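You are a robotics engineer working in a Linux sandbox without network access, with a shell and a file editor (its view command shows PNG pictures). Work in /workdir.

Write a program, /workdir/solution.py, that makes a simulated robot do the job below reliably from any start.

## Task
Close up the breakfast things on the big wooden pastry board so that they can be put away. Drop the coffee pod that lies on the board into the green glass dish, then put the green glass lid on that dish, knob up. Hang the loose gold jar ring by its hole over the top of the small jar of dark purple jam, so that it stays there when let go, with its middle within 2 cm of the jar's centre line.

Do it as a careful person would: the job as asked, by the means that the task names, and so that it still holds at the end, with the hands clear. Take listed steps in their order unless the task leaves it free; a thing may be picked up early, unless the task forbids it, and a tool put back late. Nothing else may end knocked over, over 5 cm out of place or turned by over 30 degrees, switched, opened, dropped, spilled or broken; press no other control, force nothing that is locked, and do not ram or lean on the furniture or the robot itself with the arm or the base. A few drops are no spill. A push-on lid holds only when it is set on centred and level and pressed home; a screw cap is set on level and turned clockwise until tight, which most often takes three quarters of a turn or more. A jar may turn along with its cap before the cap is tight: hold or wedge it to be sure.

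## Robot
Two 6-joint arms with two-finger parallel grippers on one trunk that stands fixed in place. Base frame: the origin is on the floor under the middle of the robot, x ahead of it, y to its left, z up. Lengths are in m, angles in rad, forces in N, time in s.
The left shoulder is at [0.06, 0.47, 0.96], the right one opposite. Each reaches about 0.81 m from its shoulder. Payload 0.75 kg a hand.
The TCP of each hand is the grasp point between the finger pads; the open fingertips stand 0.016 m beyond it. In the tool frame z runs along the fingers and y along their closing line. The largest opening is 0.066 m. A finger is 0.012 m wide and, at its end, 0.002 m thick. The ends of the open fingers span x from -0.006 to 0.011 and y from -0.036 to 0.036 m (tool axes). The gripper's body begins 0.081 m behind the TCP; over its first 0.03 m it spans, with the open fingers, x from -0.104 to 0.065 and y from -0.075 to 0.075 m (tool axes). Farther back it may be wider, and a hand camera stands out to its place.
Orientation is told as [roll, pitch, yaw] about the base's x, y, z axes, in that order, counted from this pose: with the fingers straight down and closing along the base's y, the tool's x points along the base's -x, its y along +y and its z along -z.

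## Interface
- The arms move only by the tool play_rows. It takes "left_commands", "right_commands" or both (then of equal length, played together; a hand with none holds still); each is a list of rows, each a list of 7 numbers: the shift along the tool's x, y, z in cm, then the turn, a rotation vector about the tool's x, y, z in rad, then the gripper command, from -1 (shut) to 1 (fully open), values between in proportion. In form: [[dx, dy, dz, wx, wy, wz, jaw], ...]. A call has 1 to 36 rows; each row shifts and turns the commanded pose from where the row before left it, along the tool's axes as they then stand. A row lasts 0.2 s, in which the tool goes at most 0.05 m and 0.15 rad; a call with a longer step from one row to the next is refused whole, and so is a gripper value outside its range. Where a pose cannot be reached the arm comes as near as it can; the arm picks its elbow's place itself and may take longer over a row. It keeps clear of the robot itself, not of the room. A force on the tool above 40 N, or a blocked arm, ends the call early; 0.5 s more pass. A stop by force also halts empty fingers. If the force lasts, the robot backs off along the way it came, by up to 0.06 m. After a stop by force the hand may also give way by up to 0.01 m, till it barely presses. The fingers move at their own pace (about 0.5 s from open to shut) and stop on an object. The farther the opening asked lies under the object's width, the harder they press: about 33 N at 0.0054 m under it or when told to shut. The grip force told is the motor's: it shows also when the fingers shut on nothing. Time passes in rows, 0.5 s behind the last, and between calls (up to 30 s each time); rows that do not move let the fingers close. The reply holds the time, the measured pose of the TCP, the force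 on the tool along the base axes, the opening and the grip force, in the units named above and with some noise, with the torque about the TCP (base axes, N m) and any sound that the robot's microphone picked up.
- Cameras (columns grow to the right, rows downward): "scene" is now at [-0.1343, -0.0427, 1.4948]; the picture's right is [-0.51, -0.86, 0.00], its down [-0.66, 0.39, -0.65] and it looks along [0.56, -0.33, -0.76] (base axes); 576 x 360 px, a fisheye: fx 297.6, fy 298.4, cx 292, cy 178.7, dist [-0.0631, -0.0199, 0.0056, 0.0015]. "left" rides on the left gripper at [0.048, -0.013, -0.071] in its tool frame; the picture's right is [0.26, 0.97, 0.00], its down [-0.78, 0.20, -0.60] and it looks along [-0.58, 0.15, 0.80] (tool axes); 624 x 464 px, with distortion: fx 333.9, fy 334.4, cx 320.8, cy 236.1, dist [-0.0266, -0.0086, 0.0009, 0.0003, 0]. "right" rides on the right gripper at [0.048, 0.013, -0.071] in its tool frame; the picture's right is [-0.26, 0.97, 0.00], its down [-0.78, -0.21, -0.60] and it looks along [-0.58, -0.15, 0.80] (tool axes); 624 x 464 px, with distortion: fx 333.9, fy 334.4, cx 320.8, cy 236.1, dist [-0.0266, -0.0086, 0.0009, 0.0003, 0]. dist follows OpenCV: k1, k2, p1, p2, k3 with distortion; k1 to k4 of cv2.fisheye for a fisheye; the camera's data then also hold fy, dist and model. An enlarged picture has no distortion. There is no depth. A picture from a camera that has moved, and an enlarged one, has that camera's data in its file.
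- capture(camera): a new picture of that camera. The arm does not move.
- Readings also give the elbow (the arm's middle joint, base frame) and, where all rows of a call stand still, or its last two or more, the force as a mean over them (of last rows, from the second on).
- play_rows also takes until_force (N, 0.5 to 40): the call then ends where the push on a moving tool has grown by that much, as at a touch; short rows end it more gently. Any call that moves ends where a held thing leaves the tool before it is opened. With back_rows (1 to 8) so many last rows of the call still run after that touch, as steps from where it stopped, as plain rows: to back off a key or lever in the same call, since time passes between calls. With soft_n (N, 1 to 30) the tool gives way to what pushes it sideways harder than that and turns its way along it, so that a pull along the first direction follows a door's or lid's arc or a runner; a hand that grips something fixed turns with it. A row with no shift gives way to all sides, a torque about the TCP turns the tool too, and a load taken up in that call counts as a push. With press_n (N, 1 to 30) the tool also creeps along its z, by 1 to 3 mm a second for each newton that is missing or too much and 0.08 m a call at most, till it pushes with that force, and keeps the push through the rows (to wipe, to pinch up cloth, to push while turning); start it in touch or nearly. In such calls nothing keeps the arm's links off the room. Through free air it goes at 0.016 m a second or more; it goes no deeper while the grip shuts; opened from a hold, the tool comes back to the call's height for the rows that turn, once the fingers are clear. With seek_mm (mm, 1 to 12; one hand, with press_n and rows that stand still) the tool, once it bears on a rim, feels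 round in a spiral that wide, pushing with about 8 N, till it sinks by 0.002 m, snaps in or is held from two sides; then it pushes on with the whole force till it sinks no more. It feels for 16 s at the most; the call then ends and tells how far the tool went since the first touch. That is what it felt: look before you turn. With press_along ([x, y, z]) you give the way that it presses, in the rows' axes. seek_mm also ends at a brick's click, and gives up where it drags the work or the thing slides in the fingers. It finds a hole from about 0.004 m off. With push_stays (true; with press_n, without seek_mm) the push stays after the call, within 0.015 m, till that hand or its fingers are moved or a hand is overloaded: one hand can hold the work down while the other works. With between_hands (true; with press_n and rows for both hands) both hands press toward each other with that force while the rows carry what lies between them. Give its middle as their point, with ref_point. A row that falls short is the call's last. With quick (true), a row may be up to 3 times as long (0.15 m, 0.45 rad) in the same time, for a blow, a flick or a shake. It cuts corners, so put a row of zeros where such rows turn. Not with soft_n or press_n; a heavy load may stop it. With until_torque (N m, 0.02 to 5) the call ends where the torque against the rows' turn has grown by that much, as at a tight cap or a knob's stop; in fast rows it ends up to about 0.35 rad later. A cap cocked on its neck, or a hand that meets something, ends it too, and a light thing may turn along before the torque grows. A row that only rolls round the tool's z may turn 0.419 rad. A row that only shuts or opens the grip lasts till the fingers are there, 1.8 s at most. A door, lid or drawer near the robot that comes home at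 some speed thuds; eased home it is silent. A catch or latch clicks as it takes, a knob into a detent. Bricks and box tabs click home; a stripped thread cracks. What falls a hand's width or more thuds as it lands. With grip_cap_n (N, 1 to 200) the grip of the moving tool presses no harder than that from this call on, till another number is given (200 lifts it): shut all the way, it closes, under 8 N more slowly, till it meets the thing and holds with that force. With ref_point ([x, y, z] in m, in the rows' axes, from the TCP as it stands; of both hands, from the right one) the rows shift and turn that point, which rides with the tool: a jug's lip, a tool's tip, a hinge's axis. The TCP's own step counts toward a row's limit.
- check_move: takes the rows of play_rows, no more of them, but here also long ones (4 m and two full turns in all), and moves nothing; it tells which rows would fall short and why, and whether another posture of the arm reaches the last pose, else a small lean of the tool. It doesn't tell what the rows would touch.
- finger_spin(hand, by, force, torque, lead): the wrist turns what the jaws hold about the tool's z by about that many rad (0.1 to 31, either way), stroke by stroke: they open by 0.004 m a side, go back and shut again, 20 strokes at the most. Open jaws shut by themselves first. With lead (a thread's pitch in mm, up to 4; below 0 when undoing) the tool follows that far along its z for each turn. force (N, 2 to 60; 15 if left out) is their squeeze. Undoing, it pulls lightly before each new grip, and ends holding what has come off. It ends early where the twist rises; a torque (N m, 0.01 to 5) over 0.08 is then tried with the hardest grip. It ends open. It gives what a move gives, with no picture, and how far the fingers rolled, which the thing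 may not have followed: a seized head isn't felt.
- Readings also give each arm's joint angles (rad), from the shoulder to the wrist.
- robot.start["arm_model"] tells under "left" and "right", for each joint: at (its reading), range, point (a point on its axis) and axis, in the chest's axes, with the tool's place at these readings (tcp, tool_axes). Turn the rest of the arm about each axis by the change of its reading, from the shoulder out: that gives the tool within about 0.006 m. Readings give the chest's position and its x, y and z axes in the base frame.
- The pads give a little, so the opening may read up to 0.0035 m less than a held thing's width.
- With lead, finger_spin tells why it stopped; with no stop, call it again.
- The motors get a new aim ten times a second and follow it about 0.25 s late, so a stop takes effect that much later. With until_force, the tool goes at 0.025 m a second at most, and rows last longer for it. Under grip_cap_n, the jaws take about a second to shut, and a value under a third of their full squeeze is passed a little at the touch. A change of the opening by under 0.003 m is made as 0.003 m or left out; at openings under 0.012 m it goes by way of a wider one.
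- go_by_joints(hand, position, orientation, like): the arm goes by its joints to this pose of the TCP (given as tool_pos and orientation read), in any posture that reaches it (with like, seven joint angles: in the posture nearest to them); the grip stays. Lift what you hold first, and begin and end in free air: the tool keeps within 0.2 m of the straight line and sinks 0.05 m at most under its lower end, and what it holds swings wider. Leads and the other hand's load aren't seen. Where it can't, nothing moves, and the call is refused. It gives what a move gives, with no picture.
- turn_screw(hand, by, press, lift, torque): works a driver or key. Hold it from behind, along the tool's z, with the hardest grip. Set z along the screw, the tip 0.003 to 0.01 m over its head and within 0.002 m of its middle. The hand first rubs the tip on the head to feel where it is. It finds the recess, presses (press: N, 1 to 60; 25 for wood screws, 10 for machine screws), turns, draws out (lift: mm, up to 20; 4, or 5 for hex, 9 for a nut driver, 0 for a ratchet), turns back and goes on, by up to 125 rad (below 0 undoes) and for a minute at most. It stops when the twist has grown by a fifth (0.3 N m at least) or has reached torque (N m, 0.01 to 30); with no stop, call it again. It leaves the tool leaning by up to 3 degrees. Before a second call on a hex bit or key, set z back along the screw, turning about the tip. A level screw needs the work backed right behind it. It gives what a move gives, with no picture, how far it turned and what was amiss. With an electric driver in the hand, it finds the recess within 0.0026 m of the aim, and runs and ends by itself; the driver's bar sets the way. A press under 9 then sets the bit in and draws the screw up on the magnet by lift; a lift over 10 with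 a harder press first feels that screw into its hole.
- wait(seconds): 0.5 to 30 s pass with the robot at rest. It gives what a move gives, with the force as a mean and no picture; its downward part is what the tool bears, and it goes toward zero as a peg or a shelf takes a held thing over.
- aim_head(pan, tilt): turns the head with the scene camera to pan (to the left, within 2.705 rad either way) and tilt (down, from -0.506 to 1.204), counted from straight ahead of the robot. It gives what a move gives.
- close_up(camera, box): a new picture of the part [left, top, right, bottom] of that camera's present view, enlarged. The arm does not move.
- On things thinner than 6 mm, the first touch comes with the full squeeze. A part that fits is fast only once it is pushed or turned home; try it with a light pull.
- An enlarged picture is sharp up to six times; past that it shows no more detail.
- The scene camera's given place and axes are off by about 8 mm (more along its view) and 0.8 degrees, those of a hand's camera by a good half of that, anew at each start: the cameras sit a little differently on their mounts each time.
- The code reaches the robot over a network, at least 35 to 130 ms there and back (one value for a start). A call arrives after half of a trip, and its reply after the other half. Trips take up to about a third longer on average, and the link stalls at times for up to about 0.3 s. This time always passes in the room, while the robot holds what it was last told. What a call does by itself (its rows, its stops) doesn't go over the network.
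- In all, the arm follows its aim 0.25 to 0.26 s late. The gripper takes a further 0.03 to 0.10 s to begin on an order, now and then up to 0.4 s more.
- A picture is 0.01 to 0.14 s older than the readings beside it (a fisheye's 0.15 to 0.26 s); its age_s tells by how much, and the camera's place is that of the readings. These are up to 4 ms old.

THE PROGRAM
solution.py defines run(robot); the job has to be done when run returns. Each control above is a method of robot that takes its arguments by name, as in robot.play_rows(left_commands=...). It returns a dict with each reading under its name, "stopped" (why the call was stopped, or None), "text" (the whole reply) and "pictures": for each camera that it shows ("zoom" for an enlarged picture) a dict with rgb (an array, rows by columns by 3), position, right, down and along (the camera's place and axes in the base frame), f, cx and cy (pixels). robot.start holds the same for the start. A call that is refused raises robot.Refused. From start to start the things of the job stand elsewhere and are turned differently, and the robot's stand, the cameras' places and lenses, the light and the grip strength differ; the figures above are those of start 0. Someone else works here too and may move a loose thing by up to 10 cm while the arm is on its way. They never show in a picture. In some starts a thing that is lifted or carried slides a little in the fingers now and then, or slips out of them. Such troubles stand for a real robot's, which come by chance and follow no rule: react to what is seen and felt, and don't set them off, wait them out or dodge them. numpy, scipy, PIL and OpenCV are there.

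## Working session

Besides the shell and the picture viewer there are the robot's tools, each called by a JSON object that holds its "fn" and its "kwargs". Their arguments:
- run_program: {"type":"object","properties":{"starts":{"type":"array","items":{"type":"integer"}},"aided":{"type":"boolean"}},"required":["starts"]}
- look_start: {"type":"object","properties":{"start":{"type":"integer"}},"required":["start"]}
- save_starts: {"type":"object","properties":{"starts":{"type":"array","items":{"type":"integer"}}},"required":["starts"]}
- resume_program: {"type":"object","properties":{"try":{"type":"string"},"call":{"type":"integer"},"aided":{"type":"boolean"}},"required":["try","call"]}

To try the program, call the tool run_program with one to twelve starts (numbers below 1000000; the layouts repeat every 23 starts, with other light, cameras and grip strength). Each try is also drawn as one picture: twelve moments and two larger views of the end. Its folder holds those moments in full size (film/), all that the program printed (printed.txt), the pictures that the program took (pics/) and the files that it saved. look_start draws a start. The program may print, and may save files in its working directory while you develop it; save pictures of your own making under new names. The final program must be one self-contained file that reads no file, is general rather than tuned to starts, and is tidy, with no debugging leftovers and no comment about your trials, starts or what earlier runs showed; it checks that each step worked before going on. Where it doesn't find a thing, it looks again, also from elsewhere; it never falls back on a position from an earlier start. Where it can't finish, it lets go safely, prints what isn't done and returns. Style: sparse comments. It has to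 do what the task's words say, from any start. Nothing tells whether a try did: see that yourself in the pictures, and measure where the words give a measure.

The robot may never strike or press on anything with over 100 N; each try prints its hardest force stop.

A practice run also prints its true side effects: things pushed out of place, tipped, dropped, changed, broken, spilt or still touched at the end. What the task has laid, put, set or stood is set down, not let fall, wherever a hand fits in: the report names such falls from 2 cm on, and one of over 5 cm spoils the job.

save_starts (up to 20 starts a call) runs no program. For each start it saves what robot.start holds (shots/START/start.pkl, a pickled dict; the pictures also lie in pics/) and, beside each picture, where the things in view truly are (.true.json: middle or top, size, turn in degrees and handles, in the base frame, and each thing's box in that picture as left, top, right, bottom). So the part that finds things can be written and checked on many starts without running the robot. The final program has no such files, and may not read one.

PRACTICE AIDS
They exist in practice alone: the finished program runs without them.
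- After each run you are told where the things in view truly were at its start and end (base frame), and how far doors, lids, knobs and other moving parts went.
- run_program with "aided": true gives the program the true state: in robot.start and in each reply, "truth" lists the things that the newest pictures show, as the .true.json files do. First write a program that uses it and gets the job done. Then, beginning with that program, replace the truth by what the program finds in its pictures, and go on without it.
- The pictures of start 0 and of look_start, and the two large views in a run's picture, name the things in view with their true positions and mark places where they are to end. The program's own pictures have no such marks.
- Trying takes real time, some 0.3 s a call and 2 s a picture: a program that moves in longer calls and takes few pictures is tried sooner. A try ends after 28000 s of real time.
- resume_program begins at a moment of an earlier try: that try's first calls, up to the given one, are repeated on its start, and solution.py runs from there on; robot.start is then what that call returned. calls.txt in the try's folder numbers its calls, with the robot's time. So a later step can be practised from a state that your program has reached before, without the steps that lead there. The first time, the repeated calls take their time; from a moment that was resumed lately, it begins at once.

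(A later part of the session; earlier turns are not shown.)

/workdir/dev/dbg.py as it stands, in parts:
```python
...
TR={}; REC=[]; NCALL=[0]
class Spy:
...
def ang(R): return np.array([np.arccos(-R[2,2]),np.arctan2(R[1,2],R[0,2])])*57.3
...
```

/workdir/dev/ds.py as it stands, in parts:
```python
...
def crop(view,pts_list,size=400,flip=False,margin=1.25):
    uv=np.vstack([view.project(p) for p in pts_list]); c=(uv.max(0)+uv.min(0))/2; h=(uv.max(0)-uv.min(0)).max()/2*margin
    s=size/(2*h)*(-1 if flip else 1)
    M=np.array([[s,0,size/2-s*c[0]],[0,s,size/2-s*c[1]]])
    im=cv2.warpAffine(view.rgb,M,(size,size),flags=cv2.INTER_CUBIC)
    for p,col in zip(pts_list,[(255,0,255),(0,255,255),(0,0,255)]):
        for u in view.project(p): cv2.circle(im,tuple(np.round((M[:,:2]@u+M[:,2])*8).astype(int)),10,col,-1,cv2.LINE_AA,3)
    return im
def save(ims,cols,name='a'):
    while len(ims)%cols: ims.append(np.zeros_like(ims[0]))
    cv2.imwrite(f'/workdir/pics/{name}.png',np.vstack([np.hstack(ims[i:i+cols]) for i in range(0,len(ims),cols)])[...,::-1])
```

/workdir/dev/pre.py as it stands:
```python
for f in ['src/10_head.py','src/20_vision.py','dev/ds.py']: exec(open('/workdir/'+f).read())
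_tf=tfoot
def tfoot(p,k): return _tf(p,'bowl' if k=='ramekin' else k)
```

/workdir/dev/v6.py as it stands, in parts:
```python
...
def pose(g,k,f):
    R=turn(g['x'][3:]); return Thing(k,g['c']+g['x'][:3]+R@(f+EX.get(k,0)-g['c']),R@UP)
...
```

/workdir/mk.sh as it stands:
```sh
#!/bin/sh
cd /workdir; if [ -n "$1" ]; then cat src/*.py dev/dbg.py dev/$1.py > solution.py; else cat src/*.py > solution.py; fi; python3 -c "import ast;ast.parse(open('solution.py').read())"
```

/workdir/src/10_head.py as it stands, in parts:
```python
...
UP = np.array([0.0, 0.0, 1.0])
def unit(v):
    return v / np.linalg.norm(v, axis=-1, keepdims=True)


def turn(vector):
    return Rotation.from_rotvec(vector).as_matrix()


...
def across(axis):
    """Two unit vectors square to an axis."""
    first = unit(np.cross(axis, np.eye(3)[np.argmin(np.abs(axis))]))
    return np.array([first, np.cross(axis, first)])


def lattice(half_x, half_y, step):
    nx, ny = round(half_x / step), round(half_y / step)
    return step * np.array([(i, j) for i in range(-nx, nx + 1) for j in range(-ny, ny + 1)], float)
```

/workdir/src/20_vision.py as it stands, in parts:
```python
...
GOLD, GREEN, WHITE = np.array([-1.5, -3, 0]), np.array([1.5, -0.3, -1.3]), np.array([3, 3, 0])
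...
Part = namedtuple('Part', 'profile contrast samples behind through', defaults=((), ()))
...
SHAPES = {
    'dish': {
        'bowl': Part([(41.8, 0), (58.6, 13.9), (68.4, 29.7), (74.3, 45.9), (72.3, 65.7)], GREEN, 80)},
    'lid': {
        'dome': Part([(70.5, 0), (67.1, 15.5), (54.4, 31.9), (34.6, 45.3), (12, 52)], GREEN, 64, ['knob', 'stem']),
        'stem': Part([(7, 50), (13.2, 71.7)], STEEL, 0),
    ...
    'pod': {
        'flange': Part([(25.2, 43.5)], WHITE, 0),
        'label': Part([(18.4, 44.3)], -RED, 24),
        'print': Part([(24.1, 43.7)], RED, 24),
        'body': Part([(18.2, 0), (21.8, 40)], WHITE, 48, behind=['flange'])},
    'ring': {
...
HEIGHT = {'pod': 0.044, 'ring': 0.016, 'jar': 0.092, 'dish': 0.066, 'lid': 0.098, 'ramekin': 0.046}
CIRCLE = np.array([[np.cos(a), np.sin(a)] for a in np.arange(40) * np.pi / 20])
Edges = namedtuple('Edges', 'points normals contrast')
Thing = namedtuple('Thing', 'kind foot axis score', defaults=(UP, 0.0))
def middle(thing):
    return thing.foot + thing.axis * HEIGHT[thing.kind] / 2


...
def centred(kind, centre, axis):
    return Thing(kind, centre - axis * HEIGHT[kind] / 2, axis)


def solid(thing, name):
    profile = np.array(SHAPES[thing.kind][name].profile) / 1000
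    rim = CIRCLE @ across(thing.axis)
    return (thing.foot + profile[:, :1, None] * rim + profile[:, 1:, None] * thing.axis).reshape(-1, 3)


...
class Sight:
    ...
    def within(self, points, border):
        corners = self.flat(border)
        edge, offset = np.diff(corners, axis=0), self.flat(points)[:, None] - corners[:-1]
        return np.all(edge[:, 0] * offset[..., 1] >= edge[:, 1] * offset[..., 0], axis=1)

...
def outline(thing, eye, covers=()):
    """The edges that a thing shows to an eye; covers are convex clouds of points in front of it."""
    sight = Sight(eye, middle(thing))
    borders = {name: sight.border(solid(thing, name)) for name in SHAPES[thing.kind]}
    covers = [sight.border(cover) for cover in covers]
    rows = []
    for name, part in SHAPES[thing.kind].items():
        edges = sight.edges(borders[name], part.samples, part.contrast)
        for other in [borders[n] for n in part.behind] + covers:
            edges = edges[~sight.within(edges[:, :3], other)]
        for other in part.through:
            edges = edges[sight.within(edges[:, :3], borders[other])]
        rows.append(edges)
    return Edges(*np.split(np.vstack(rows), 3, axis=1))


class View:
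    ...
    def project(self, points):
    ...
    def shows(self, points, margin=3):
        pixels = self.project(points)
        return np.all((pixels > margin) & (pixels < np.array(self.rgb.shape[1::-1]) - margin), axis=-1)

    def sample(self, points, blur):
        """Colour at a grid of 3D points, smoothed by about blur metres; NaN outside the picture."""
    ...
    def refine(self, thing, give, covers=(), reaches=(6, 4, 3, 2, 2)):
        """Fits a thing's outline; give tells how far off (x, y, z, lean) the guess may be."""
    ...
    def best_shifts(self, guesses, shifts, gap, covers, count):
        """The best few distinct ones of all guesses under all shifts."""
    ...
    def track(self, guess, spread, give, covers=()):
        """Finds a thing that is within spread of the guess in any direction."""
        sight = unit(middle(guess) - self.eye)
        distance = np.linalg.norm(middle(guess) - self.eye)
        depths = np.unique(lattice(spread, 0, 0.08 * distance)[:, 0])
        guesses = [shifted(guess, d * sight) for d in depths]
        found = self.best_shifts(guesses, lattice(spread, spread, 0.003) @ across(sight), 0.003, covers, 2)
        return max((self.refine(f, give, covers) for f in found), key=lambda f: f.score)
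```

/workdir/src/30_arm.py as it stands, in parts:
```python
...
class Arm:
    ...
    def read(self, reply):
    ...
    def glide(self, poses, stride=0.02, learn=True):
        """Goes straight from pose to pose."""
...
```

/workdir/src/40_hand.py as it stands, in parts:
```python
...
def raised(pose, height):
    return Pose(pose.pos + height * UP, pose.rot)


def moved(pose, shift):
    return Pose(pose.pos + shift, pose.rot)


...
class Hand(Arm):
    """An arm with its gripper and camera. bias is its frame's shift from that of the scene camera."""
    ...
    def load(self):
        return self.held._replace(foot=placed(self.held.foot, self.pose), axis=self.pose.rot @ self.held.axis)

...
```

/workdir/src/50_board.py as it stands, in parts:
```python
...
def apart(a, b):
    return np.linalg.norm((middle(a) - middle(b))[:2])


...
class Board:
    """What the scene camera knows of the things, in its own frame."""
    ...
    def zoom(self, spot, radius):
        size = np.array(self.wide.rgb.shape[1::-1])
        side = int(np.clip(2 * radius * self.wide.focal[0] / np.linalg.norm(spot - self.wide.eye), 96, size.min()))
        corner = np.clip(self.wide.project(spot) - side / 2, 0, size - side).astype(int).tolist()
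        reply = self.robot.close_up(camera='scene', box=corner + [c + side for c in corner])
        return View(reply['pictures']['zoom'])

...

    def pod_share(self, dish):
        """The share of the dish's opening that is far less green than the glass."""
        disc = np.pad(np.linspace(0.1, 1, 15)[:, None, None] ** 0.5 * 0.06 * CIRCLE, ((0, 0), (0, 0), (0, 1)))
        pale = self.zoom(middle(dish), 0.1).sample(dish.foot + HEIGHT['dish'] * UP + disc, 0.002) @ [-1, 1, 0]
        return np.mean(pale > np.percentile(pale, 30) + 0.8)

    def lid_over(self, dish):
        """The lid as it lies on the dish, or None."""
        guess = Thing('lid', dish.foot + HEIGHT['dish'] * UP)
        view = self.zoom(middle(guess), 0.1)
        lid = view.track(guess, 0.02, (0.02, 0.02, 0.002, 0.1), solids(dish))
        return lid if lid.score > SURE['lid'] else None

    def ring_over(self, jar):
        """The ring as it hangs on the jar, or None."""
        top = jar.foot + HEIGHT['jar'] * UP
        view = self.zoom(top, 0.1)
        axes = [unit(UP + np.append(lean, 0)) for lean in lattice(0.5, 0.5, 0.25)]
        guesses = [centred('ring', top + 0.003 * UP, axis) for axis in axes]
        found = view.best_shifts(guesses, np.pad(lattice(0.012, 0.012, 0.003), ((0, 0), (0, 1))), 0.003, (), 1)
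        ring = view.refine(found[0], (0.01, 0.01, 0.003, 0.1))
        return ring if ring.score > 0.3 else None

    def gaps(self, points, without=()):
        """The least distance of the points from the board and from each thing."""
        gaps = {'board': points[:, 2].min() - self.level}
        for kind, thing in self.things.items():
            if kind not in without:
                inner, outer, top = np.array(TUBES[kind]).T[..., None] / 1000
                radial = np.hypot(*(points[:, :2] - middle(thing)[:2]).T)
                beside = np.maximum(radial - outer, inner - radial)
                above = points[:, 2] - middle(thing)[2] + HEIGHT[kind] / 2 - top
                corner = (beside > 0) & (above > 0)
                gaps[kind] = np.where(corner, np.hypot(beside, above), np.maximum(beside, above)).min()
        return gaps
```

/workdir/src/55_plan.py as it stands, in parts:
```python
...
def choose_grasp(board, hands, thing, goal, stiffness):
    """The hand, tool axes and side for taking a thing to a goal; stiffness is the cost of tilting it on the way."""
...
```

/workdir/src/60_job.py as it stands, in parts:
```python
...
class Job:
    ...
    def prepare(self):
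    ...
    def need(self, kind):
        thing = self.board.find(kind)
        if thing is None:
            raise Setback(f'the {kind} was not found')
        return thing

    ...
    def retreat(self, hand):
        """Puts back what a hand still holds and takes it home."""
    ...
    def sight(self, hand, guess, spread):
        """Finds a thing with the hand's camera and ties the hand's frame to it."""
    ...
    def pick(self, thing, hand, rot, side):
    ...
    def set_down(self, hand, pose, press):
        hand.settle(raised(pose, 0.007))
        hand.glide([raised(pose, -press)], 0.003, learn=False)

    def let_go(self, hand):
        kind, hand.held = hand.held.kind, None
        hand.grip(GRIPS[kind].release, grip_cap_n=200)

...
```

View /workdir/pics/a.png

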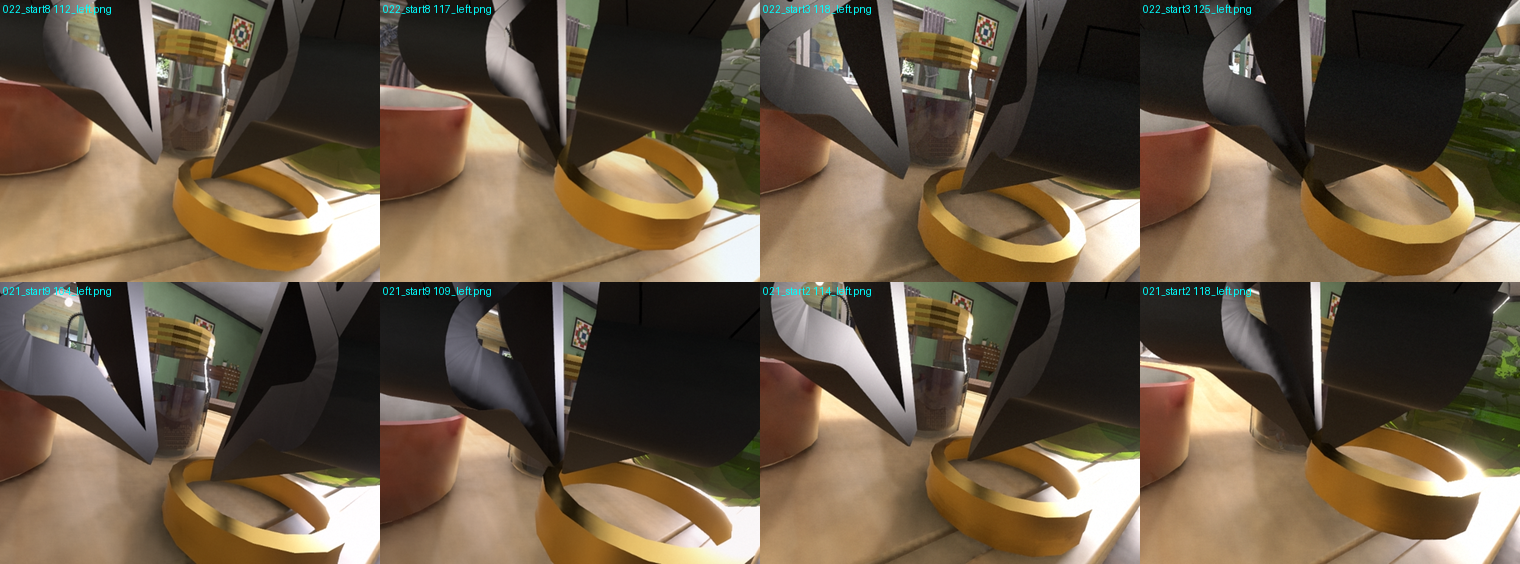

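```bash
cd /workdir; for r in runs/021_start9 runs/021_start2 runs/022_*; do echo $r $(grep -A6 'PICK ring' $r/log.txt | grep -E 'PICK|  w ' | head -2 | sed 's/bias.*//'); done; cat > dev/t_x2.py <<'E'
def run(robot):
    global VERB,grasp_pose
    VERB=False; robot=Spy(robot); job=Job(robot); B=job.board; job.prepare(); gp=grasp_pose; gr=Hand.grip; out=[]
    for name,back,soft,force,dz in [('base',0,0,20,0),('b7',7,0,20,0),('soft',0,1,20,0),('b7soft',7,1,20,0),('b7s10',7,1,10,0),('b7deep',7,1,20,-3),('b12',12,1,20,0)]:
        def grasp_pose(t,rot,side): return moved(gp(t,rot,side),(dz*UP-back*unit(rot[:,2]*[1,1,0]))/1000)
        def grip(self,o,**k):
            if o==0:
                if soft: gr(self,0.0,grip_cap_n=5)
                gr(self,0.0,grip_cap_n=force)
            else: gr(self,o,**k)
        Hand.grip=grip
        try:
            ring=job.need('ring'); g=grasp_pose; grasp_pose=gp
            h,rot,side=choose_grasp(B,job.hands,ring,B.things['jar'].foot+0.11*UP,100); grasp_pose=g
            job.pick(ring,h,rot,side); f=unit(rot[:,2]*[1,1,0]); a=h.load().axis; c=middle(h.load())-h.pose.pos
            out.append(f"{name} up{-a@f*57:.0f} sd{a@np.cross(UP,f)*57:.0f} T{TR['jar ring']['tilt']} f{c@f*1000:.0f} z{c[2]*1000:.0f} w{h.width*1000:.1f}")
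            job.set_down(h,job.origin,0.003); job.let_go(h); h.glide([raised(h.pose,0.1)]); job.retreat(h)
        except Setback as e: out.append(str(e)); break
    print(ang(rot).round(),' | '.join(out))
E
./mk.sh t_x2
```

```text
runs/021_start9 PICK ring left [ 45. -49.6] 1 w 0.0016 held [ 16. -30.9 14. ]
runs/021_start2 PICK ring left [ 40. -54.1] 1 w 0.0017 held [ 6.1 -31.5 16.8]
runs/022_start0 PICK ring left [ 50. -53.3] 1 w 0.002 held [ 6.5 -31.2 10.9]
runs/022_start1 PICK ring left [ 45. -50.] 1 w 0.005 held [ 5.9 -30.6 8.5]
runs/022_start12 PICK ring left [ 50. -48.1] 1 w 0.002 held [ 6.9 -31. 13.6]
runs/022_start19 PICK ring left [55. 8.6] 1 w 0.0019 held [ 6.6 -30.3 15.1]
runs/022_start3 PICK ring left [ 40. -40.8] 1 w 0.002 held [ 0.8 -31.2 15.6]
runs/022_start8 PICK ring left [ 40. -39.5] 1 w 0.0021 held [ 1.3 -30.2 16.5]
```

{"fn": "run_program", "kwargs": {"starts": [8,3,19,12], "aided": true}}

```text
start 8: the program ran to its end; ended at 246 s after 197 calls; force stops 0; side effects: none; picture: runs/034_start8/film.png
truly, at the start (base frame, m): coffee pod middle [0.457, 0.235, 0.956], turned 0.0 degrees; candy dish middle [0.477, 0.015, 0.967], turned 0.0 degrees; candy dish lid middle [0.477, -0.135, 0.983], turned 0.0 degrees; jar ring middle [0.459, 0.14, 0.942], turned 0.0 degrees; preserve jar middle [0.552, 0.13, 0.98], turned 0.0 degrees; ramekin middle [0.547, 0.245, 0.957], turned 0.0 degrees
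truly, at the end (base frame, m): coffee pod middle [0.457, 0.235, 0.956], turned 0.0 degrees; candy dish middle [0.477, 0.015, 0.967], turned 0.0 degrees; candy dish lid middle [0.477, -0.135, 0.983], turned 0.0 degrees; jar ring middle [0.451, 0.129, 0.942], turned -44.0 degrees; preserve jar middle [0.552, 0.13, 0.98], turned 0.0 degrees; ramekin middle [0.547, 0.245, 0.957], turned 0.0 degrees
truly, parts that move: island top drawer slides from 0 (shut) to 410 (open) mm: 0 at the start, 0 to 0 on the way, 0 at the end
[40. -6.] base up-1 sd-1 T1 f-1 z-12 w1.8 | b7 up8 sd-1 T9 f8 z-13 w2.1 | soft up-1 sd0 T0 f-2 z-13 w1.8 | b7soft up3 sd-1 T3 f7 z-14 w2.1 | b7s10 up0 sd1 T1 f3 z-14 w5.9 | b7deep up1 sd1 T1 f2 z-11 w6.6 | b12 up-1 sd-0 T1 f1 z-13 w1.8

start 3: the program ran to its end; ended at 252 s after 207 calls; force stops 0; side effects: none; picture: runs/034_start3/film.png
truly, at the start (base frame, m): coffee pod middle [0.441, 0.235, 0.956], turned 0.0 degrees; candy dish middle [0.461, 0.015, 0.967], turned 0.0 degrees; candy dish lid middle [0.461, -0.135, 0.983], turned 0.0 degrees; jar ring middle [0.443, 0.14, 0.942], turned 0.0 degrees; preserve jar middle [0.536, 0.13, 0.98], turned 0.0 degrees; ramekin middle [0.531, 0.245, 0.957], turned 0.0 degrees
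truly, at the end (base frame, m): coffee pod middle [0.441, 0.235, 0.956], turned 0.0 degrees; candy dish middle [0.461, 0.015, 0.967], turned 0.0 degrees; candy dish lid middle [0.461, -0.135, 0.983], turned 0.0 degrees; jar ring middle [0.436, 0.135, 0.942], turned -48.0 degrees; preserve jar middle [0.536, 0.13, 0.98], turned 0.0 degrees; ramekin middle [0.531, 0.245, 0.957], turned 0.0 degrees
truly, parts that move: island top drawer slides from 0 (shut) to 410 (open) mm: 0 at the start, 0 to 0 on the way, 0 at the end
[40. -7.] base up-1 sd-1 T1 f-1 z-14 w1.8 | b7 up1 sd-2 T2 f7 z-13 w2.0 | soft up3 sd-0 T3 f0 z-19 w1.8 | b7soft up3 sd-2 T5 f8 z-14 w2.0 | b7s10 up-0 sd1 T0 f3 z-14 w5.4 | b7deep up0 sd-0 T1 f-1 z-12 w1.8 | b12 up1 sd1 T1 f6 z-14 w1.8

start 19: the program ran to its end; ended at 265 s after 207 calls; force stops 0; side effects: none; picture: runs/034_start19/film.png
truly, at the start (base frame, m): coffee pod middle [0.555, 0.159, 0.956], turned 0.0 degrees; candy dish middle [0.575, -0.061, 0.967], turned 0.0 degrees; candy dish lid middle [0.575, -0.211, 0.983], turned 0.0 degrees; jar ring middle [0.557, 0.064, 0.942], turned 0.0 degrees; preserve jar middle [0.65, 0.054, 0.98], turned 0.0 degrees
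truly, at the end (base frame, m): coffee pod middle [0.555, 0.159, 0.956], turned 0.0 degrees; candy dish middle [0.575, -0.061, 0.967], turned 0.0 degrees; candy dish lid middle [0.575, -0.211, 0.983], turned 0.0 degrees; jar ring middle [0.574, 0.063, 0.942], turned 19.0 degrees; preserve jar middle [0.65, 0.054, 0.98], turned 0.0 degrees
truly, parts that move: island top drawer slides from 0 (shut) to 410 (open) mm: 0 at the start, 0 to 0 on the way, 0 at the end
[55.  9.] base up7 sd-3 T11 f-4 z-10 w1.9 | b7 up4 sd0 T4 f4 z-14 w1.8 | soft up0 sd1 T1 f2 z-13 w1.8 | b7soft up8 sd-0 T8 f4 z-12 w1.9 | b7s10 up5 sd1 T5 f6 z-13 w2.1 | b7deep up7 sd-0 T6 f4 z-12 w1.9 | b12 up9 sd0 T10 f8 z-14 w1.9

start 12: the program ran to its end; ended at 262 s after 218 calls; force stops 0; side effects: none; picture: runs/034_start12/film.png
truly, at the start (base frame, m): coffee pod middle [0.555, 0.226, 0.956], turned 0.0 degrees; candy dish middle [0.575, 0.006, 0.967], turned 0.0 degrees; candy dish lid middle [0.575, -0.144, 0.983], turned 0.0 degrees; jar ring middle [0.557, 0.131, 0.942], turned 0.0 degrees; preserve jar middle [0.65, 0.121, 0.98], turned 0.0 degrees
truly, at the end (base frame, m): coffee pod middle [0.555, 0.226, 0.956], turned 0.0 degrees; candy dish middle [0.575, 0.006, 0.967], turned 0.0 degrees; candy dish lid middle [0.575, -0.144, 0.983], turned 0.0 degrees; jar ring middle [0.573, 0.128, 0.942], turned 26.0 degrees; preserve jar middle [0.65, 0.121, 0.98], turned 0.0 degrees
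truly, parts that move: island top drawer slides from 0 (shut) to 410 (open) mm: 0 at the start, 0 to 0 on the way, 0 at the end
[50. 15.] base up4 sd4 T7 f4 z-11 w6.9 | b7 up1 sd3 T3 f3 z-11 w7.6 | soft up4 sd-3 T12 f-0 z-10 w2.0 | b7soft up3 sd1 T4 f7 z-14 w1.7 | b7s10 up1 sd2 T3 f3 z-12 w2.3 | b7deep up7 sd2 T8 f2 z-9 w2.0 | b12 up10 sd1 T11 f9 z-13 w1.7
```

```bash
cd /workdir; python3 - <<'E'
p='src/20_vision.py'; s=open(p).read()
old=s[s.index("    rows = []\n    for name, part in SHAPES[thing.kind].items():"):s.index("    return Edges(*np.split(np.vstack(rows)")]
new='''    elevation = unit(eye - thing.foot - thing.axis * HEIGHT[thing.kind]) @ thing.axis
    rows = []
    for name, part in SHAPES[thing.kind].items():
        flat = len(part.profile) == 1
        edges = sight.edges(borders[name], 0 if flat and elevation < 0.15 else part.samples, part.contrast)
        for other in [borders[n] for n in part.behind if elevation > 0 or thing.kind == 'lid'] + covers:
            edges = edges[~sight.within(edges[:, :3], other)]
        for other in part.through:
            edges = edges[sight.within(edges[:, :3], borders[other])]
        rows.append(edges)
'''
s=s.replace(old,new); open(p,'w').write(s)
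E
cat > dev/rec.py <<'E'
import pickle,sys,glob,time
exec(''.join(open(f).read() for f in sorted(glob.glob('/workdir/src/*.py'))))
exec(open('/workdir/dev/ds.py').read())
np.set_printoptions(precision=1,suppress=True,linewidth=200)
def view_of(r):
    v=View.__new__(View); v.__dict__.update(r['pic']); v.rgb=r['rgb']; v.layers={}; return v
def recs(pat):
    for f in sorted(glob.glob(f'/workdir/runs/{pat}/rec.pkl')):
        for i,r in enumerate(pickle.load(open(f,'rb'))): yield f.split('/')[-2],i,r
def zooms(pat):
    for f in sorted(glob.glob(f'/workdir/runs/{pat}/zooms.pkl')): yield f.split('/')[-2],pickle.load(open(f,'rb'))
E
cat > dev/v8.py <<'E'
exec(open('/workdir/dev/rec.py').read())
ims=[]; last=None
for run,i,r in recs('02[12]_*'):
    if r['guess'][0]!='pod' or r['pic']['dist'] is None: continue
    v=view_of(r); g=Thing(*r['guess']); t=v.track(g,r['spread'],r['give'],r['covers']); c=np.array(r['truth']['centre']); o=Thing(*r['found'])
    el=unit(v.eye-t.foot-t.axis*0.044)@t.axis
    if run!=last: print('\n',run[4:],end=' '); last=run
    print(f"e{el:.2f} {o.score:.2f}>{t.score:.2f}{((middle(t)-c)*1000).round()}".replace('. ',' '),end=' ')
    if t.score<0.55: ims.append(crop(v,[outline(t,v.eye,r['covers']).points],250,True))
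save(ims[:18],6)
E
python3 dev/v8.py
```

```text
 start2 e0.40 0.77>0.77[7 0 1.] e0.35 0.85>0.85[ 4 -4  2.] e0.23 0.83>0.83[ 4 -4  2.] e0.14 0.83>0.82[ 4 -2  1.] e0.15 0.63>0.68[-1  2 -4.] 
 start9 e0.38 0.77>0.77[ 1 11 -5.] e0.34 0.82>0.82[ 4 10 -2.] e0.22 0.80>0.80[ 4 11 -2.] e0.14 0.84>0.83[ 4 11 -2.] e0.14 0.77>0.64[7 6 4.] 
 start0 e0.19 0.74>0.74[-2  5 -5.] e0.09 0.68>0.68[-1  4 -4.] e-0.06 0.36>0.59[-9  5  1.] e0.28 0.77>0.77[-1  2 -3.] e0.18 0.77>0.77[-1  4 -3.] e0.07 0.54>0.71[-1  4 -2.] e0.05 0.55>0.68[-4  6 -0.] e0.01 0.55>0.64[1 6 3.] 
 start1 e0.42 0.80>0.80[ 2  9 -5.] e0.27 0.85>0.85[ 6  9 -2.] e0.18 0.80>0.80[ 6  8 -2.] e0.07 0.71>0.84[ 4  9 -1.] e0.02 0.58>0.74[3 6 2.] 
 start12 e0.39 0.76>0.76[ 2 -3  2.] e0.22 0.76>0.76[ 0 -6  2.] e0.11 0.74>0.66[ 1 -6  1.] e-0.06 0.33>0.54[-4 -5  5.] e-0.06 0.36>0.50[-4  2  0.] 
 start19 e0.11 0.53>0.70[ 8 10 -2.] e0.05 0.71>0.74[ 6 10  1.] e-0.15 0.32>0.56[-2  9  3.] 
 start3 e0.52 0.55>0.55[ 0 -1  3.] e0.48 0.69>0.69[2 1 3.] e0.41 0.76>0.76[2 2 3.] e0.30 0.85>0.85[3 1 2.] e0.30 0.66>0.66[-0  0  5.] 
 start8 e0.45 0.69>0.69[ 0 -1  4.] e0.44 0.73>0.73[ 0 -1  3.] e0.32 0.78>0.78[ 0 -1  3.] e0.23 0.80>0.80[ 1 -1  3.] e0.22 0.65>0.65[ 1 -1  3.] 
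```

View /workdir/pics/a.png

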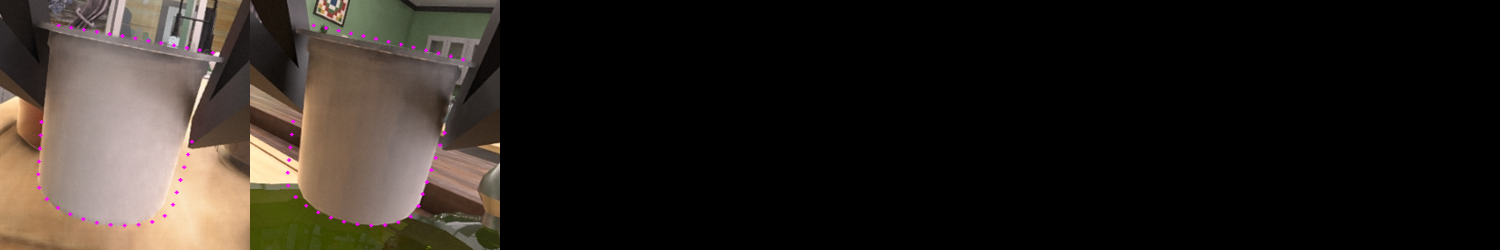

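```bash
cd /workdir; sed -i "s/'body': Part(\[(18.2, 0), (21.8, 40)\]/'body': Part([(16.5, 0), (18.4, 2.5), (22, 43.4)]/" src/20_vision.py; python3 dev/v8.py | cut -c1-260 | sed 's/ [0-9.]*>/ /g'; cat > dev/v9.py <<'E'
exec(open('/workdir/dev/rec.py').read())
def feats(v,dish):
    disc = np.pad(np.linspace(0.05, 1, 15)[:, None, None] ** 0.5 * 0.06 * CIRCLE, ((0, 0), (0, 0), (0, 1)))
    c=v.sample(dish.foot+HEIGHT['dish']*UP+disc,0.003); red=c@[-1,0,1]; blue=c@[0,1,1]; out=[]
    pale=c@[-1,1,0]
    for f,th in((blue,1.0),(red,0.8),(np.minimum(blue-np.median(blue),red-np.median(red)),0.8),(np.minimum(blue-np.median(blue),pale-np.median(pale)),0.5)): out.append(np.mean(f>np.median(f)+th))
    return (np.array(out)*100).round()
for run,Z in zooms('022_*'):
    for z in Z:
        if 'dish' not in z['things']: continue
        d=Thing(*z['things']['dish']); v=view_of(z)
        if np.linalg.norm(v.project(middle(d))-288)<25 and 'pod' not in z['things'] and 'lid' in z['things'] and apart(Thing(*z['things']['lid']),d)>0.1 or z['call']==18: print(run[4:],z['call'],feats(v,d),end='; ')
    print()
for i in range(12):
    o=load(i)
    for k,p in o.items():
        if 'dish' in k and 'rgb' in p.get('pic',{}) and p['pic'].get('dist') is None:
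            v=View(p['pic']); t=v.track(Thing('dish',tfoot(p,'dish')),0.02,(0.02,0.02,0.002,0.005)); print(k,feats(v,t),end=' ')
print(list(o))
E
python3 dev/v9.py
```

```text
 start2 e0.40 0.76[5 1 2.] e0.34 0.81[ 3 -3  2.] e0.22 0.81[ 3 -3  2.] e0.15 0.84[ 4 -2 -0.] e0.21 0.61[ -0  -3 -12.] 
 start9 e0.37 0.75[-1 11 -4.] e0.34 0.78[ 3 10 -2.] e0.21 0.77[ 3 11 -2.] e0.14 0.84[ 5 11 -5.] e0.15 0.42[7 5 1.] 
 start0 e0.19 0.72[-5  5 -5.] e0.10 0.72[-0  4 -5.] e-0.02 0.63[-4  5 -3.] e0.28 0.75[-3  3 -2.] e0.18 0.75[-3  4 -2.] e0.09 0.72[ 1  4 -4.] e-0.03 0.74[-0  4 -4.] e0.06 0.59[0 5 2.] 
 start1 e0.42 0.77[ 0 10 -4.] e0.27 0.83[ 4 10 -2.] e0.18 0.79[ 4  9 -2.] e0.06 0.84[ 6  8 -5.] e-0.12 0.24[ 3 10 13.] 
 start12 e0.38 0.75[ 0 -3  3.] e0.22 0.73[-1 -6  2.] e0.12 0.66[ 1 -6 -1.] e-0.00 0.75[ 2 -5 -1.] e-0.04 0.47[-0 -6 -4.] 
 start19 e0.11 0.74[ 8 10 -3.] e0.06 0.76[ 7  9 -1.] e-0.12 0.57[4 9 0.] 
 start3 e0.51 0.55[-2  1  5.] e0.48 0.66[1 2 4.] e0.40 0.74[1 2 3.] e0.30 0.84[1 2 3.] e0.30 0.67[-1  1  5.] 
 start8 e0.44 0.68[-1 -0  5.] e0.43 0.71[-1 -0  3.] e0.31 0.77[-1 -0  3.] e0.22 0.82[-1 -0  3.] e0.22 0.63[ 0 -1  3.] 
start0 18 [0. 0. 0. 0.]; start0 53 [ 3.  4.  5. 17.]; start0 61 [13.  1.  4. 20.]; start0 62 [13.  1.  4. 20.]; start0 63 [13.  1.  4. 20.]; start0 74 [13.  2.  4. 20.]; 
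start1 18 [0. 0. 0. 0.]; start1 37 [ 2.  2.  3. 10.]; start1 46 [18.  6.  8. 23.]; start1 47 [18.  6.  8. 23.]; start1 48 [18.  6.  8. 23.]; 
start12 18 [ 4.  0.  0. 19.]; start12 43 [ 3.  1.  2. 22.]; start12 51 [16. 10. 12. 20.]; start12 52 [16. 10. 12. 20.]; start12 53 [16. 10. 12. 20.]; 
start19 18 [0. 0. 0. 0.]; 
start3 18 [0. 0. 0. 0.]; start3 38 [ 6.  4.  7. 10.]; start3 49 [11. 12. 14. 24.]; start3 50 [11. 12. 14. 24.]; start3 51 [11. 12. 13. 23.]; 
start8 18 [0. 0. 0. 0.]; start8 42 [ 4.  5.  6. 11.]; start8 50 [13. 13. 14. 24.]; start8 51 [13. 13. 14. 24.]; start8 52 [12. 13. 14. 24.]; 
['scene', 'mid', 'zl', 'zr', 'parkL', 'parkR', 'pod8', 'pod4', 'ring8', 'ring3', 'jar', 'dishL', 'lid11', 'lid4', 'dishR']
```

```bash
cd /workdir; python3 - <<'E'
p='src/20_vision.py'; s=open(p).read()
s=s.replace("'body': Part([(16.5, 0), (18.4, 2.5), (22, 43.4)]","'body': Part([(17.2, 0), (18.4, 2), (21.8, 40)]")
s=s.replace("'flange': Part([(25.2, 43.5)], WHITE, 0)","'flange': Part([(23, 39), (25.2, 43.5)], WHITE, 0)")
s=s.replace("[borders[n] for n in part.behind if elevation > 0 or thing.kind == 'lid']","[borders[n] for n in part.behind]")
s=s.replace('''        return max((self.refine(f, give, covers) for f in found), key=lambda f: f.score)''','''        fits = [self.refine(f, give, covers) for f in [guess] + found]
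        return max(fits, key=lambda f: f.score - 0.1 * np.linalg.norm(f.foot - guess.foot) / spread)''')
open(p,'w').write(s)
E
python3 dev/v8.py | cut -c1-260 | sed 's/ [0-9.]*>/ /g'; cat > dev/v9.py <<'E'
exec(open('/workdir/dev/rec.py').read())
def feats(v,dish):
    disc = np.pad(np.linspace(0.05, 1, 15)[:, None, None] ** 0.5 * 0.06 * CIRCLE, ((0, 0), (0, 0), (0, 1)))
    c=v.sample(dish.foot+HEIGHT['dish']*UP+disc,0.003); red=c@[-1,0,1]; blue=c@[0,1,1]; out=[]
    pale=c@[-1,1,0]; m=lambda x:x-np.median(x)
    for f,th in((blue,0.8),(np.minimum(m(red),m(pale)),0.5),(np.minimum(m(red),m(pale)),0.35),(m(red)+m(blue),1.4)): out.append(np.mean(f>np.median(f)+th))
    return (np.array(out)*100).round()
for run,Z in zooms('022_*'):
    for z in Z:
        if 'dish' not in z['things']: continue
        d=Thing(*z['things']['dish']); v=view_of(z)
        if np.linalg.norm(v.project(middle(d))-288)<25 and z['call'] in (18,61,46,51,49,50): print(run[4:],z['call'],feats(v,d),end='; ')
    print()
for i in range(12):
    o=load(i); best=None
    for k in('mid','zl','zr'):
        p=o[k]; v=View(p['pic'] if 'pic' in p else p)
        if v.shows(solid(Thing('dish',tfoot(p,'dish')),'bowl')).all():
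            t=v.track(Thing('dish',tfoot(p,'dish')),0.02,(0.02,0.02,0.002,0.005)); print(k,feats(v,t),end=' '); break
E
python3 dev/v9.py
```

```text
 start2 e0.40 0.77[6 1 2.] e0.34 0.84[ 3 -3  2.] e0.22 0.83[ 3 -3  2.] e0.13 0.84[ 4 -2  0.] e0.13 0.67[-1 -1 -7.] 
 start9 e0.37 0.77[ 0 11 -4.] e0.34 0.81[ 3 10 -2.] e0.21 0.79[ 3 11 -2.] e0.13 0.84[ 4 11 -4.] e0.16 0.66[6 6 3.] 
 start0 e0.19 0.73[-4  5 -5.] e0.10 0.73[ 0  4 -5.] e-0.01 0.74[-0  5 -4.] e0.28 0.76[-3  2 -2.] e0.18 0.76[-2  4 -3.] e0.08 0.71[ 1  4 -4.] e0.01 0.83[-1  5 -3.] e0.06 0.68[0 6 3.] 
 start1 e0.42 0.79[ 1 10 -4.] e0.27 0.84[ 5  9 -2.] e0.18 0.80[ 5  9 -2.] e0.05 0.86[ 6  8 -4.] e0.06 0.00[3 7 3.] 
 start12 e0.38 0.76[ 1 -3  3.] e0.22 0.75[-1 -6  2.] e0.12 0.68[ 1 -6 -0.] e0.01 0.80[ 1 -5  1.] e-0.01 0.70[ 1 -7 -5.] 
 start19 e0.11 0.74[ 8 10 -3.] e0.06 0.76[ 7  9 -1.] e-0.10 0.69[ 8  9 -1.] 
 start3 e0.51 0.55[-1 -0  4.] e0.48 0.68[1 2 4.] e0.40 0.76[2 2 3.] e0.30 0.85[2 1 3.] e0.30 0.66[-0  0  5.] 
 start8 e0.44 0.69[-1 -1  5.] e0.43 0.73[-1 -0  3.] e0.31 0.78[-1 -1  3.] e0.22 0.83[-0 -1  3.] e0.22 0.65[ 0 -1  3.] 
start0 61 [17. 15. 18. 14.]; 
start1 46 [20. 18. 21. 18.]; 
start12 18 [18.  0.  5.  0.]; start12 51 [18. 16. 18. 16.]; 

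start3 49 [15. 16. 21. 15.]; start3 50 [15. 16. 21. 15.]; start3 51 [15. 16. 21. 15.]; 
start8 50 [16. 18. 20. 15.]; start8 51 [16. 18. 20. 15.]; 
mid [1. 0. 3. 0.] mid [16.  0.  6.  0.] mid [3. 0. 8. 0.] mid [18.  0.  4.  0.] mid [0. 0. 1. 0.] mid [21.  0.  6.  0.] mid [1. 0. 6. 0.] mid [21.  0.  8.  0.] mid [12.  0.  9.  0.] mid [18.  0.  9.  0.] mid [22.  1. 12.  2.] mid [20.  0.  8.  0.] 
```

```bash
cd /workdir; python3 - <<'E'
p='src/50_board.py'; s=open(p).read()
a=s.index("    def pod_share"); b=s.index("    def lid_over")
s=s[:a]+'''    def pod_share(self, dish):
        """The share of the dish's opening that is both redder and paler than its green glass."""
        disc = np.pad(np.linspace(0.05, 1, 15)[:, None, None] ** 0.5 * 0.06 * CIRCLE, ((0, 0), (0, 0), (0, 1)))
        colours = self.zoom(middle(dish), 0.1).sample(dish.foot + HEIGHT['dish'] * UP + disc, 0.003)
        excess = (colours - np.median(colours, axis=(0, 1))) @ np.transpose([[-1, 0, 1], [-1, 1, 0]])
        return np.mean(excess.min(-1) > 0.5)

'''+s[b:]
a=s.index("    def ring_over"); b=s.index("    def gaps(")
s=s[:a]+'''    def ring_over(self, jar):
        """The ring as it hangs on the jar, or None. The more it leans, the lower and farther aside it hangs."""
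        top = jar.foot + HEIGHT['jar'] * UP
        view, covers = self.zoom(top, 0.1), [solid(jar, 'band')]
        leans = [np.append(lean, 0) for lean in lattice(0.7, 0.7, 0.175) if np.linalg.norm(lean) < 0.8]
        guesses = [centred('ring', top + 0.008 * UP + 0.013 * (lean - np.linalg.norm(lean) * UP),
                           turn(np.cross(UP, lean)) @ UP) for lean in leans]
        shifts = lattice(0.004, 0.004, 0.002) @ across(unit(top - view.eye))
        ring = view.best_shifts(guesses, shifts, 0.002, covers, 1)[0]
        ring = view.refine(ring, (0.002, 0.002, 0.002, 0.05), covers, (3, 2, 2))
        return ring if ring.score > 0.0 else None

'''+s[b:]
open(p,'w').write(s)
E
cat > dev/v10.py <<'E'
exec(open('/workdir/dev/rec.py').read())
ims=[]
for run,Z in zooms(sys.argv[1]):
  for z in (Z[-1],Z[5]):
    v=view_of(z); jar=Thing(*Z[-1]['things']['jar']); B=Board(None); B.zoom=lambda *a:v
    r=B.ring_over(jar); T=z['truth']
    print(run[4:],r and (((middle(r)-middle(jar))*1000).round(),round(np.arccos(r.axis[2])*57.3),round(r.score,2)),((np.array(T['jar ring']['centre'])-T['preserve jar']['centre'])*1000,T['jar ring']['tilt']) if z is Z[-1] and T else '')
    if r and z is Z[-1]: ims.append(crop(v,[outline(r,v.eye,[solid(jar,'band')]).points],250))
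save(ims,6)
E
python3 dev/v10.py '022_*'; cat dev/v6.py
```

```text
start0 (array([-2., -6., 45.]), 31, np.float64(0.78)) (array([ 1., -6., 45.]), 31)
start0 (array([ 2., -5., 45.]), 21, np.float64(0.24)) 
start1 (array([-0.,  1., 48.]), 11, np.float64(0.59)) (array([113.,  13., -38.]), 180)
start1 (array([ 2., -5., 45.]), 21, np.float64(0.26)) 
start12 (array([ 8., -0., 42.]), 41, np.float64(0.35)) (array([116.,  23., -38.]), 180)
start12 None 
start19 (array([ 7., -9., 45.]), 37, np.float64(0.36)) (array([-111.,   56.,  -38.]), 0)
start19 (array([ 2., -5., 45.]), 21, np.float64(0.27)) 
start3 (array([  1., -13.,  42.]), 40, np.float64(0.49)) (array([ 1., -6., 45.]), 32)
start3 (array([ 2., -5., 45.]), 22, np.float64(0.26)) 
start8 (array([-8., -0., 46.]), 32, np.float64(0.75)) (array([-5.,  2., 45.]), 31)
start8 (array([ 2., -5., 45.]), 21, np.float64(0.24)) 
exec(open('dev/pre.py').read())
MM=pickle.load(open('dev/mount3.pkl','rb'))
USE={'zl':['pod','ring','jar','ramekin'],'zr':['dish','lid'],'pod8':['pod','ring','jar','ramekin'],'pod4':['pod','jar'],'ring8':['ring','pod','jar'],'ring3':['ring','jar'],'jar':['jar'],'lid11':['lid','dish'],'lid4':['lid']}
for k in SHAPES:
    for n,p in SHAPES[k].items(): SHAPES[k][n]=p._replace(profile=[list(map(float,x)) for x in p.profile])
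PAR=[(k,n,i,j) for k in SHAPES for n in SHAPES[k] if SHAPES[k][n].samples for i in range(len(SHAPES[k][n].profile)) for j in (0,1)]
P0=np.array([SHAPES[k][n].profile[i][j] for k,n,i,j in PAR]); SIG=np.full(len(PAR),2.0)
for a in [('pod','print',0,1),('pod','label',0,1),('jar','band',2,1),('lid','knob',2,1),('lid','dome',0,1),('pod','body',1,1),('ring','wall',0,1),('ring','wall',1,1),('ring','top',0,1)]: SIG[PAR.index(a)]=0.15
def full(t,eye):
    S=Sight(eye,middle(t)); B={n:S.border(solid(t,n)) for n in SHAPES[t.kind]}; R=[];Mk=[]
    for n,p in SHAPES[t.kind].items():
        e=S.edges(B[n],p.samples,p.contrast); m=np.ones(len(e),bool)
        for o in p.behind: m&=~S.within(e[:,:3],B[o])
        for o in p.through: m&=S.within(e[:,:3],B[o])
        R.append(e);Mk.append(m)
    return Edges(*np.split(np.vstack(R),3,1)),np.concatenate(Mk)
G={};V={}
for i in range(12):
    D=load(i)
    for tag,ks in USE.items():
        p=D[tag]; v=View(p['pic']); V[i,tag]=(v,{k:tfoot(p,k) for k in ks})
        if p['arm']: v.eye=v.eye-p['arm']['R']@MM[i,p['arm']['h']]
        g=(i,'zl') if tag=='zr' else (i,tag)
        if g not in G:
            k=ks[0]; t0=Thing(k,tfoot(p,k)); t=v.track(t0,0.025,(0.01,0.01,0.01,0.04 if p['arm'] else 0.005))
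            G[g]=dict(c=middle(t0),x=np.r_[middle(t)-middle(t0),np.cross(UP,t.axis)])
EX={k:np.zeros(3) for k in ['ring','ramekin','dish','lid']}; EK=list(EX)
def pose(g,k,f):
    R=turn(g['x'][3:]); return Thing(k,g['c']+g['x'][:3]+R@(f+EX.get(k,0)-g['c']),R@UP)
gi={g:n for n,g in enumerate(G)}; NP=len(PAR)+3*len(EX); N=NP+6*len(G)
for it,reach in enumerate([6,6,4,4,3,3,2,2,2]):
    H=np.zeros((N,N)); B=np.zeros(N); st={}
    for (i,tag),(v,T) in V.items():
        gk=(i,'zl') if tag=='zr' else (i,tag); g=G[gk]
        for k,f0 in T.items():
            rc=(max(reach,4) if k=='dish' else reach)/1000
            t=pose(g,k,f0); e,m=full(t,v.eye); off,cl=v.offsets(e,rc); X,Nn=e[:2]
            w=m*cl/(1+(off/(0.4*rc))**2)**2*(1 if tag[0]!='z' else 3)*(0.3 if k=='dish' else 1)
            idx=[];J=[]
            for q,(kk,n,ii,j) in enumerate(PAR):
                if kk!=k or it<1: continue
                pf=SHAPES[k][n].profile; pf[ii][j]+=0.05; X2=full(t,v.eye)[0].points; pf[ii][j]-=0.05
                d=np.sum((X2-X)*Nn,1)/0.05*1000; J.append(np.where(abs(d)<1.5,d,0)); idx.append(q)
            if k in EX: J+=list(Nn.T); idx+=list(len(PAR)+3*EK.index(k)+np.arange(3))
            J=np.column_stack(J+[Nn,np.cross(X-g['c']-g['x'][:3],Nn)*1000]); idx+=list(NP+6*gi[gk]+np.arange(6))
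            H[np.ix_(idx,idx)]+=J.T*w@J; B[idx]+=J.T*w@(off*1000)
            st.setdefault(k,[]).append(np.sum(w*abs(off))/max(w.sum(),1e-6)*1000)
    cur=np.array([SHAPES[k][n].profile[i][j] for k,n,i,j in PAR])
    pr=np.r_[1/SIG**2*10,[1,1,1,1,1,1e4,1e4,1,1e4,1e4,1,1e4],np.concatenate([[1/6**2]*3+[1/(0.015 if g[1]=='zl' else 0.04)**2]*3 for g in G])]
    x=np.r_[cur-P0,np.concatenate(list(EX.values()))*1000,np.concatenate([np.r_[g['x'][:3]*1000,g['x'][3:]] for g in G.values()])]
    d=np.linalg.solve(H+np.diag(pr),B-pr*x)
    for q,(k,n,i,j) in enumerate(PAR): SHAPES[k][n].profile[i][j]+=d[q]
    for q,k in enumerate(EK): EX[k]+=d[len(PAR)+3*q:len(PAR)+3*q+3]/1000
    for g,n in gi.items(): G[g]['x']=G[g]['x']+d[NP+6*n:NP+6*n+6]*[.001,.001,.001,1,1,1]
print({k:round(float(np.median(x)),2) for k,x in st.items()})
for k in SHAPES:
    for n in SHAPES[k]: print(k,n,[tuple(round(float(y),1) for y in x) for x in SHAPES[k][n].profile])
print(EX)
for tag in ['zl','pod8','pod4','ring8','ring3','jar','lid11','lid4']:
    A=np.array([G[i,tag]['x'] for i in range(12)])*1000; print(tag,'mean',A.mean(0).round(1),'sd',A.std(0).round(1))
```

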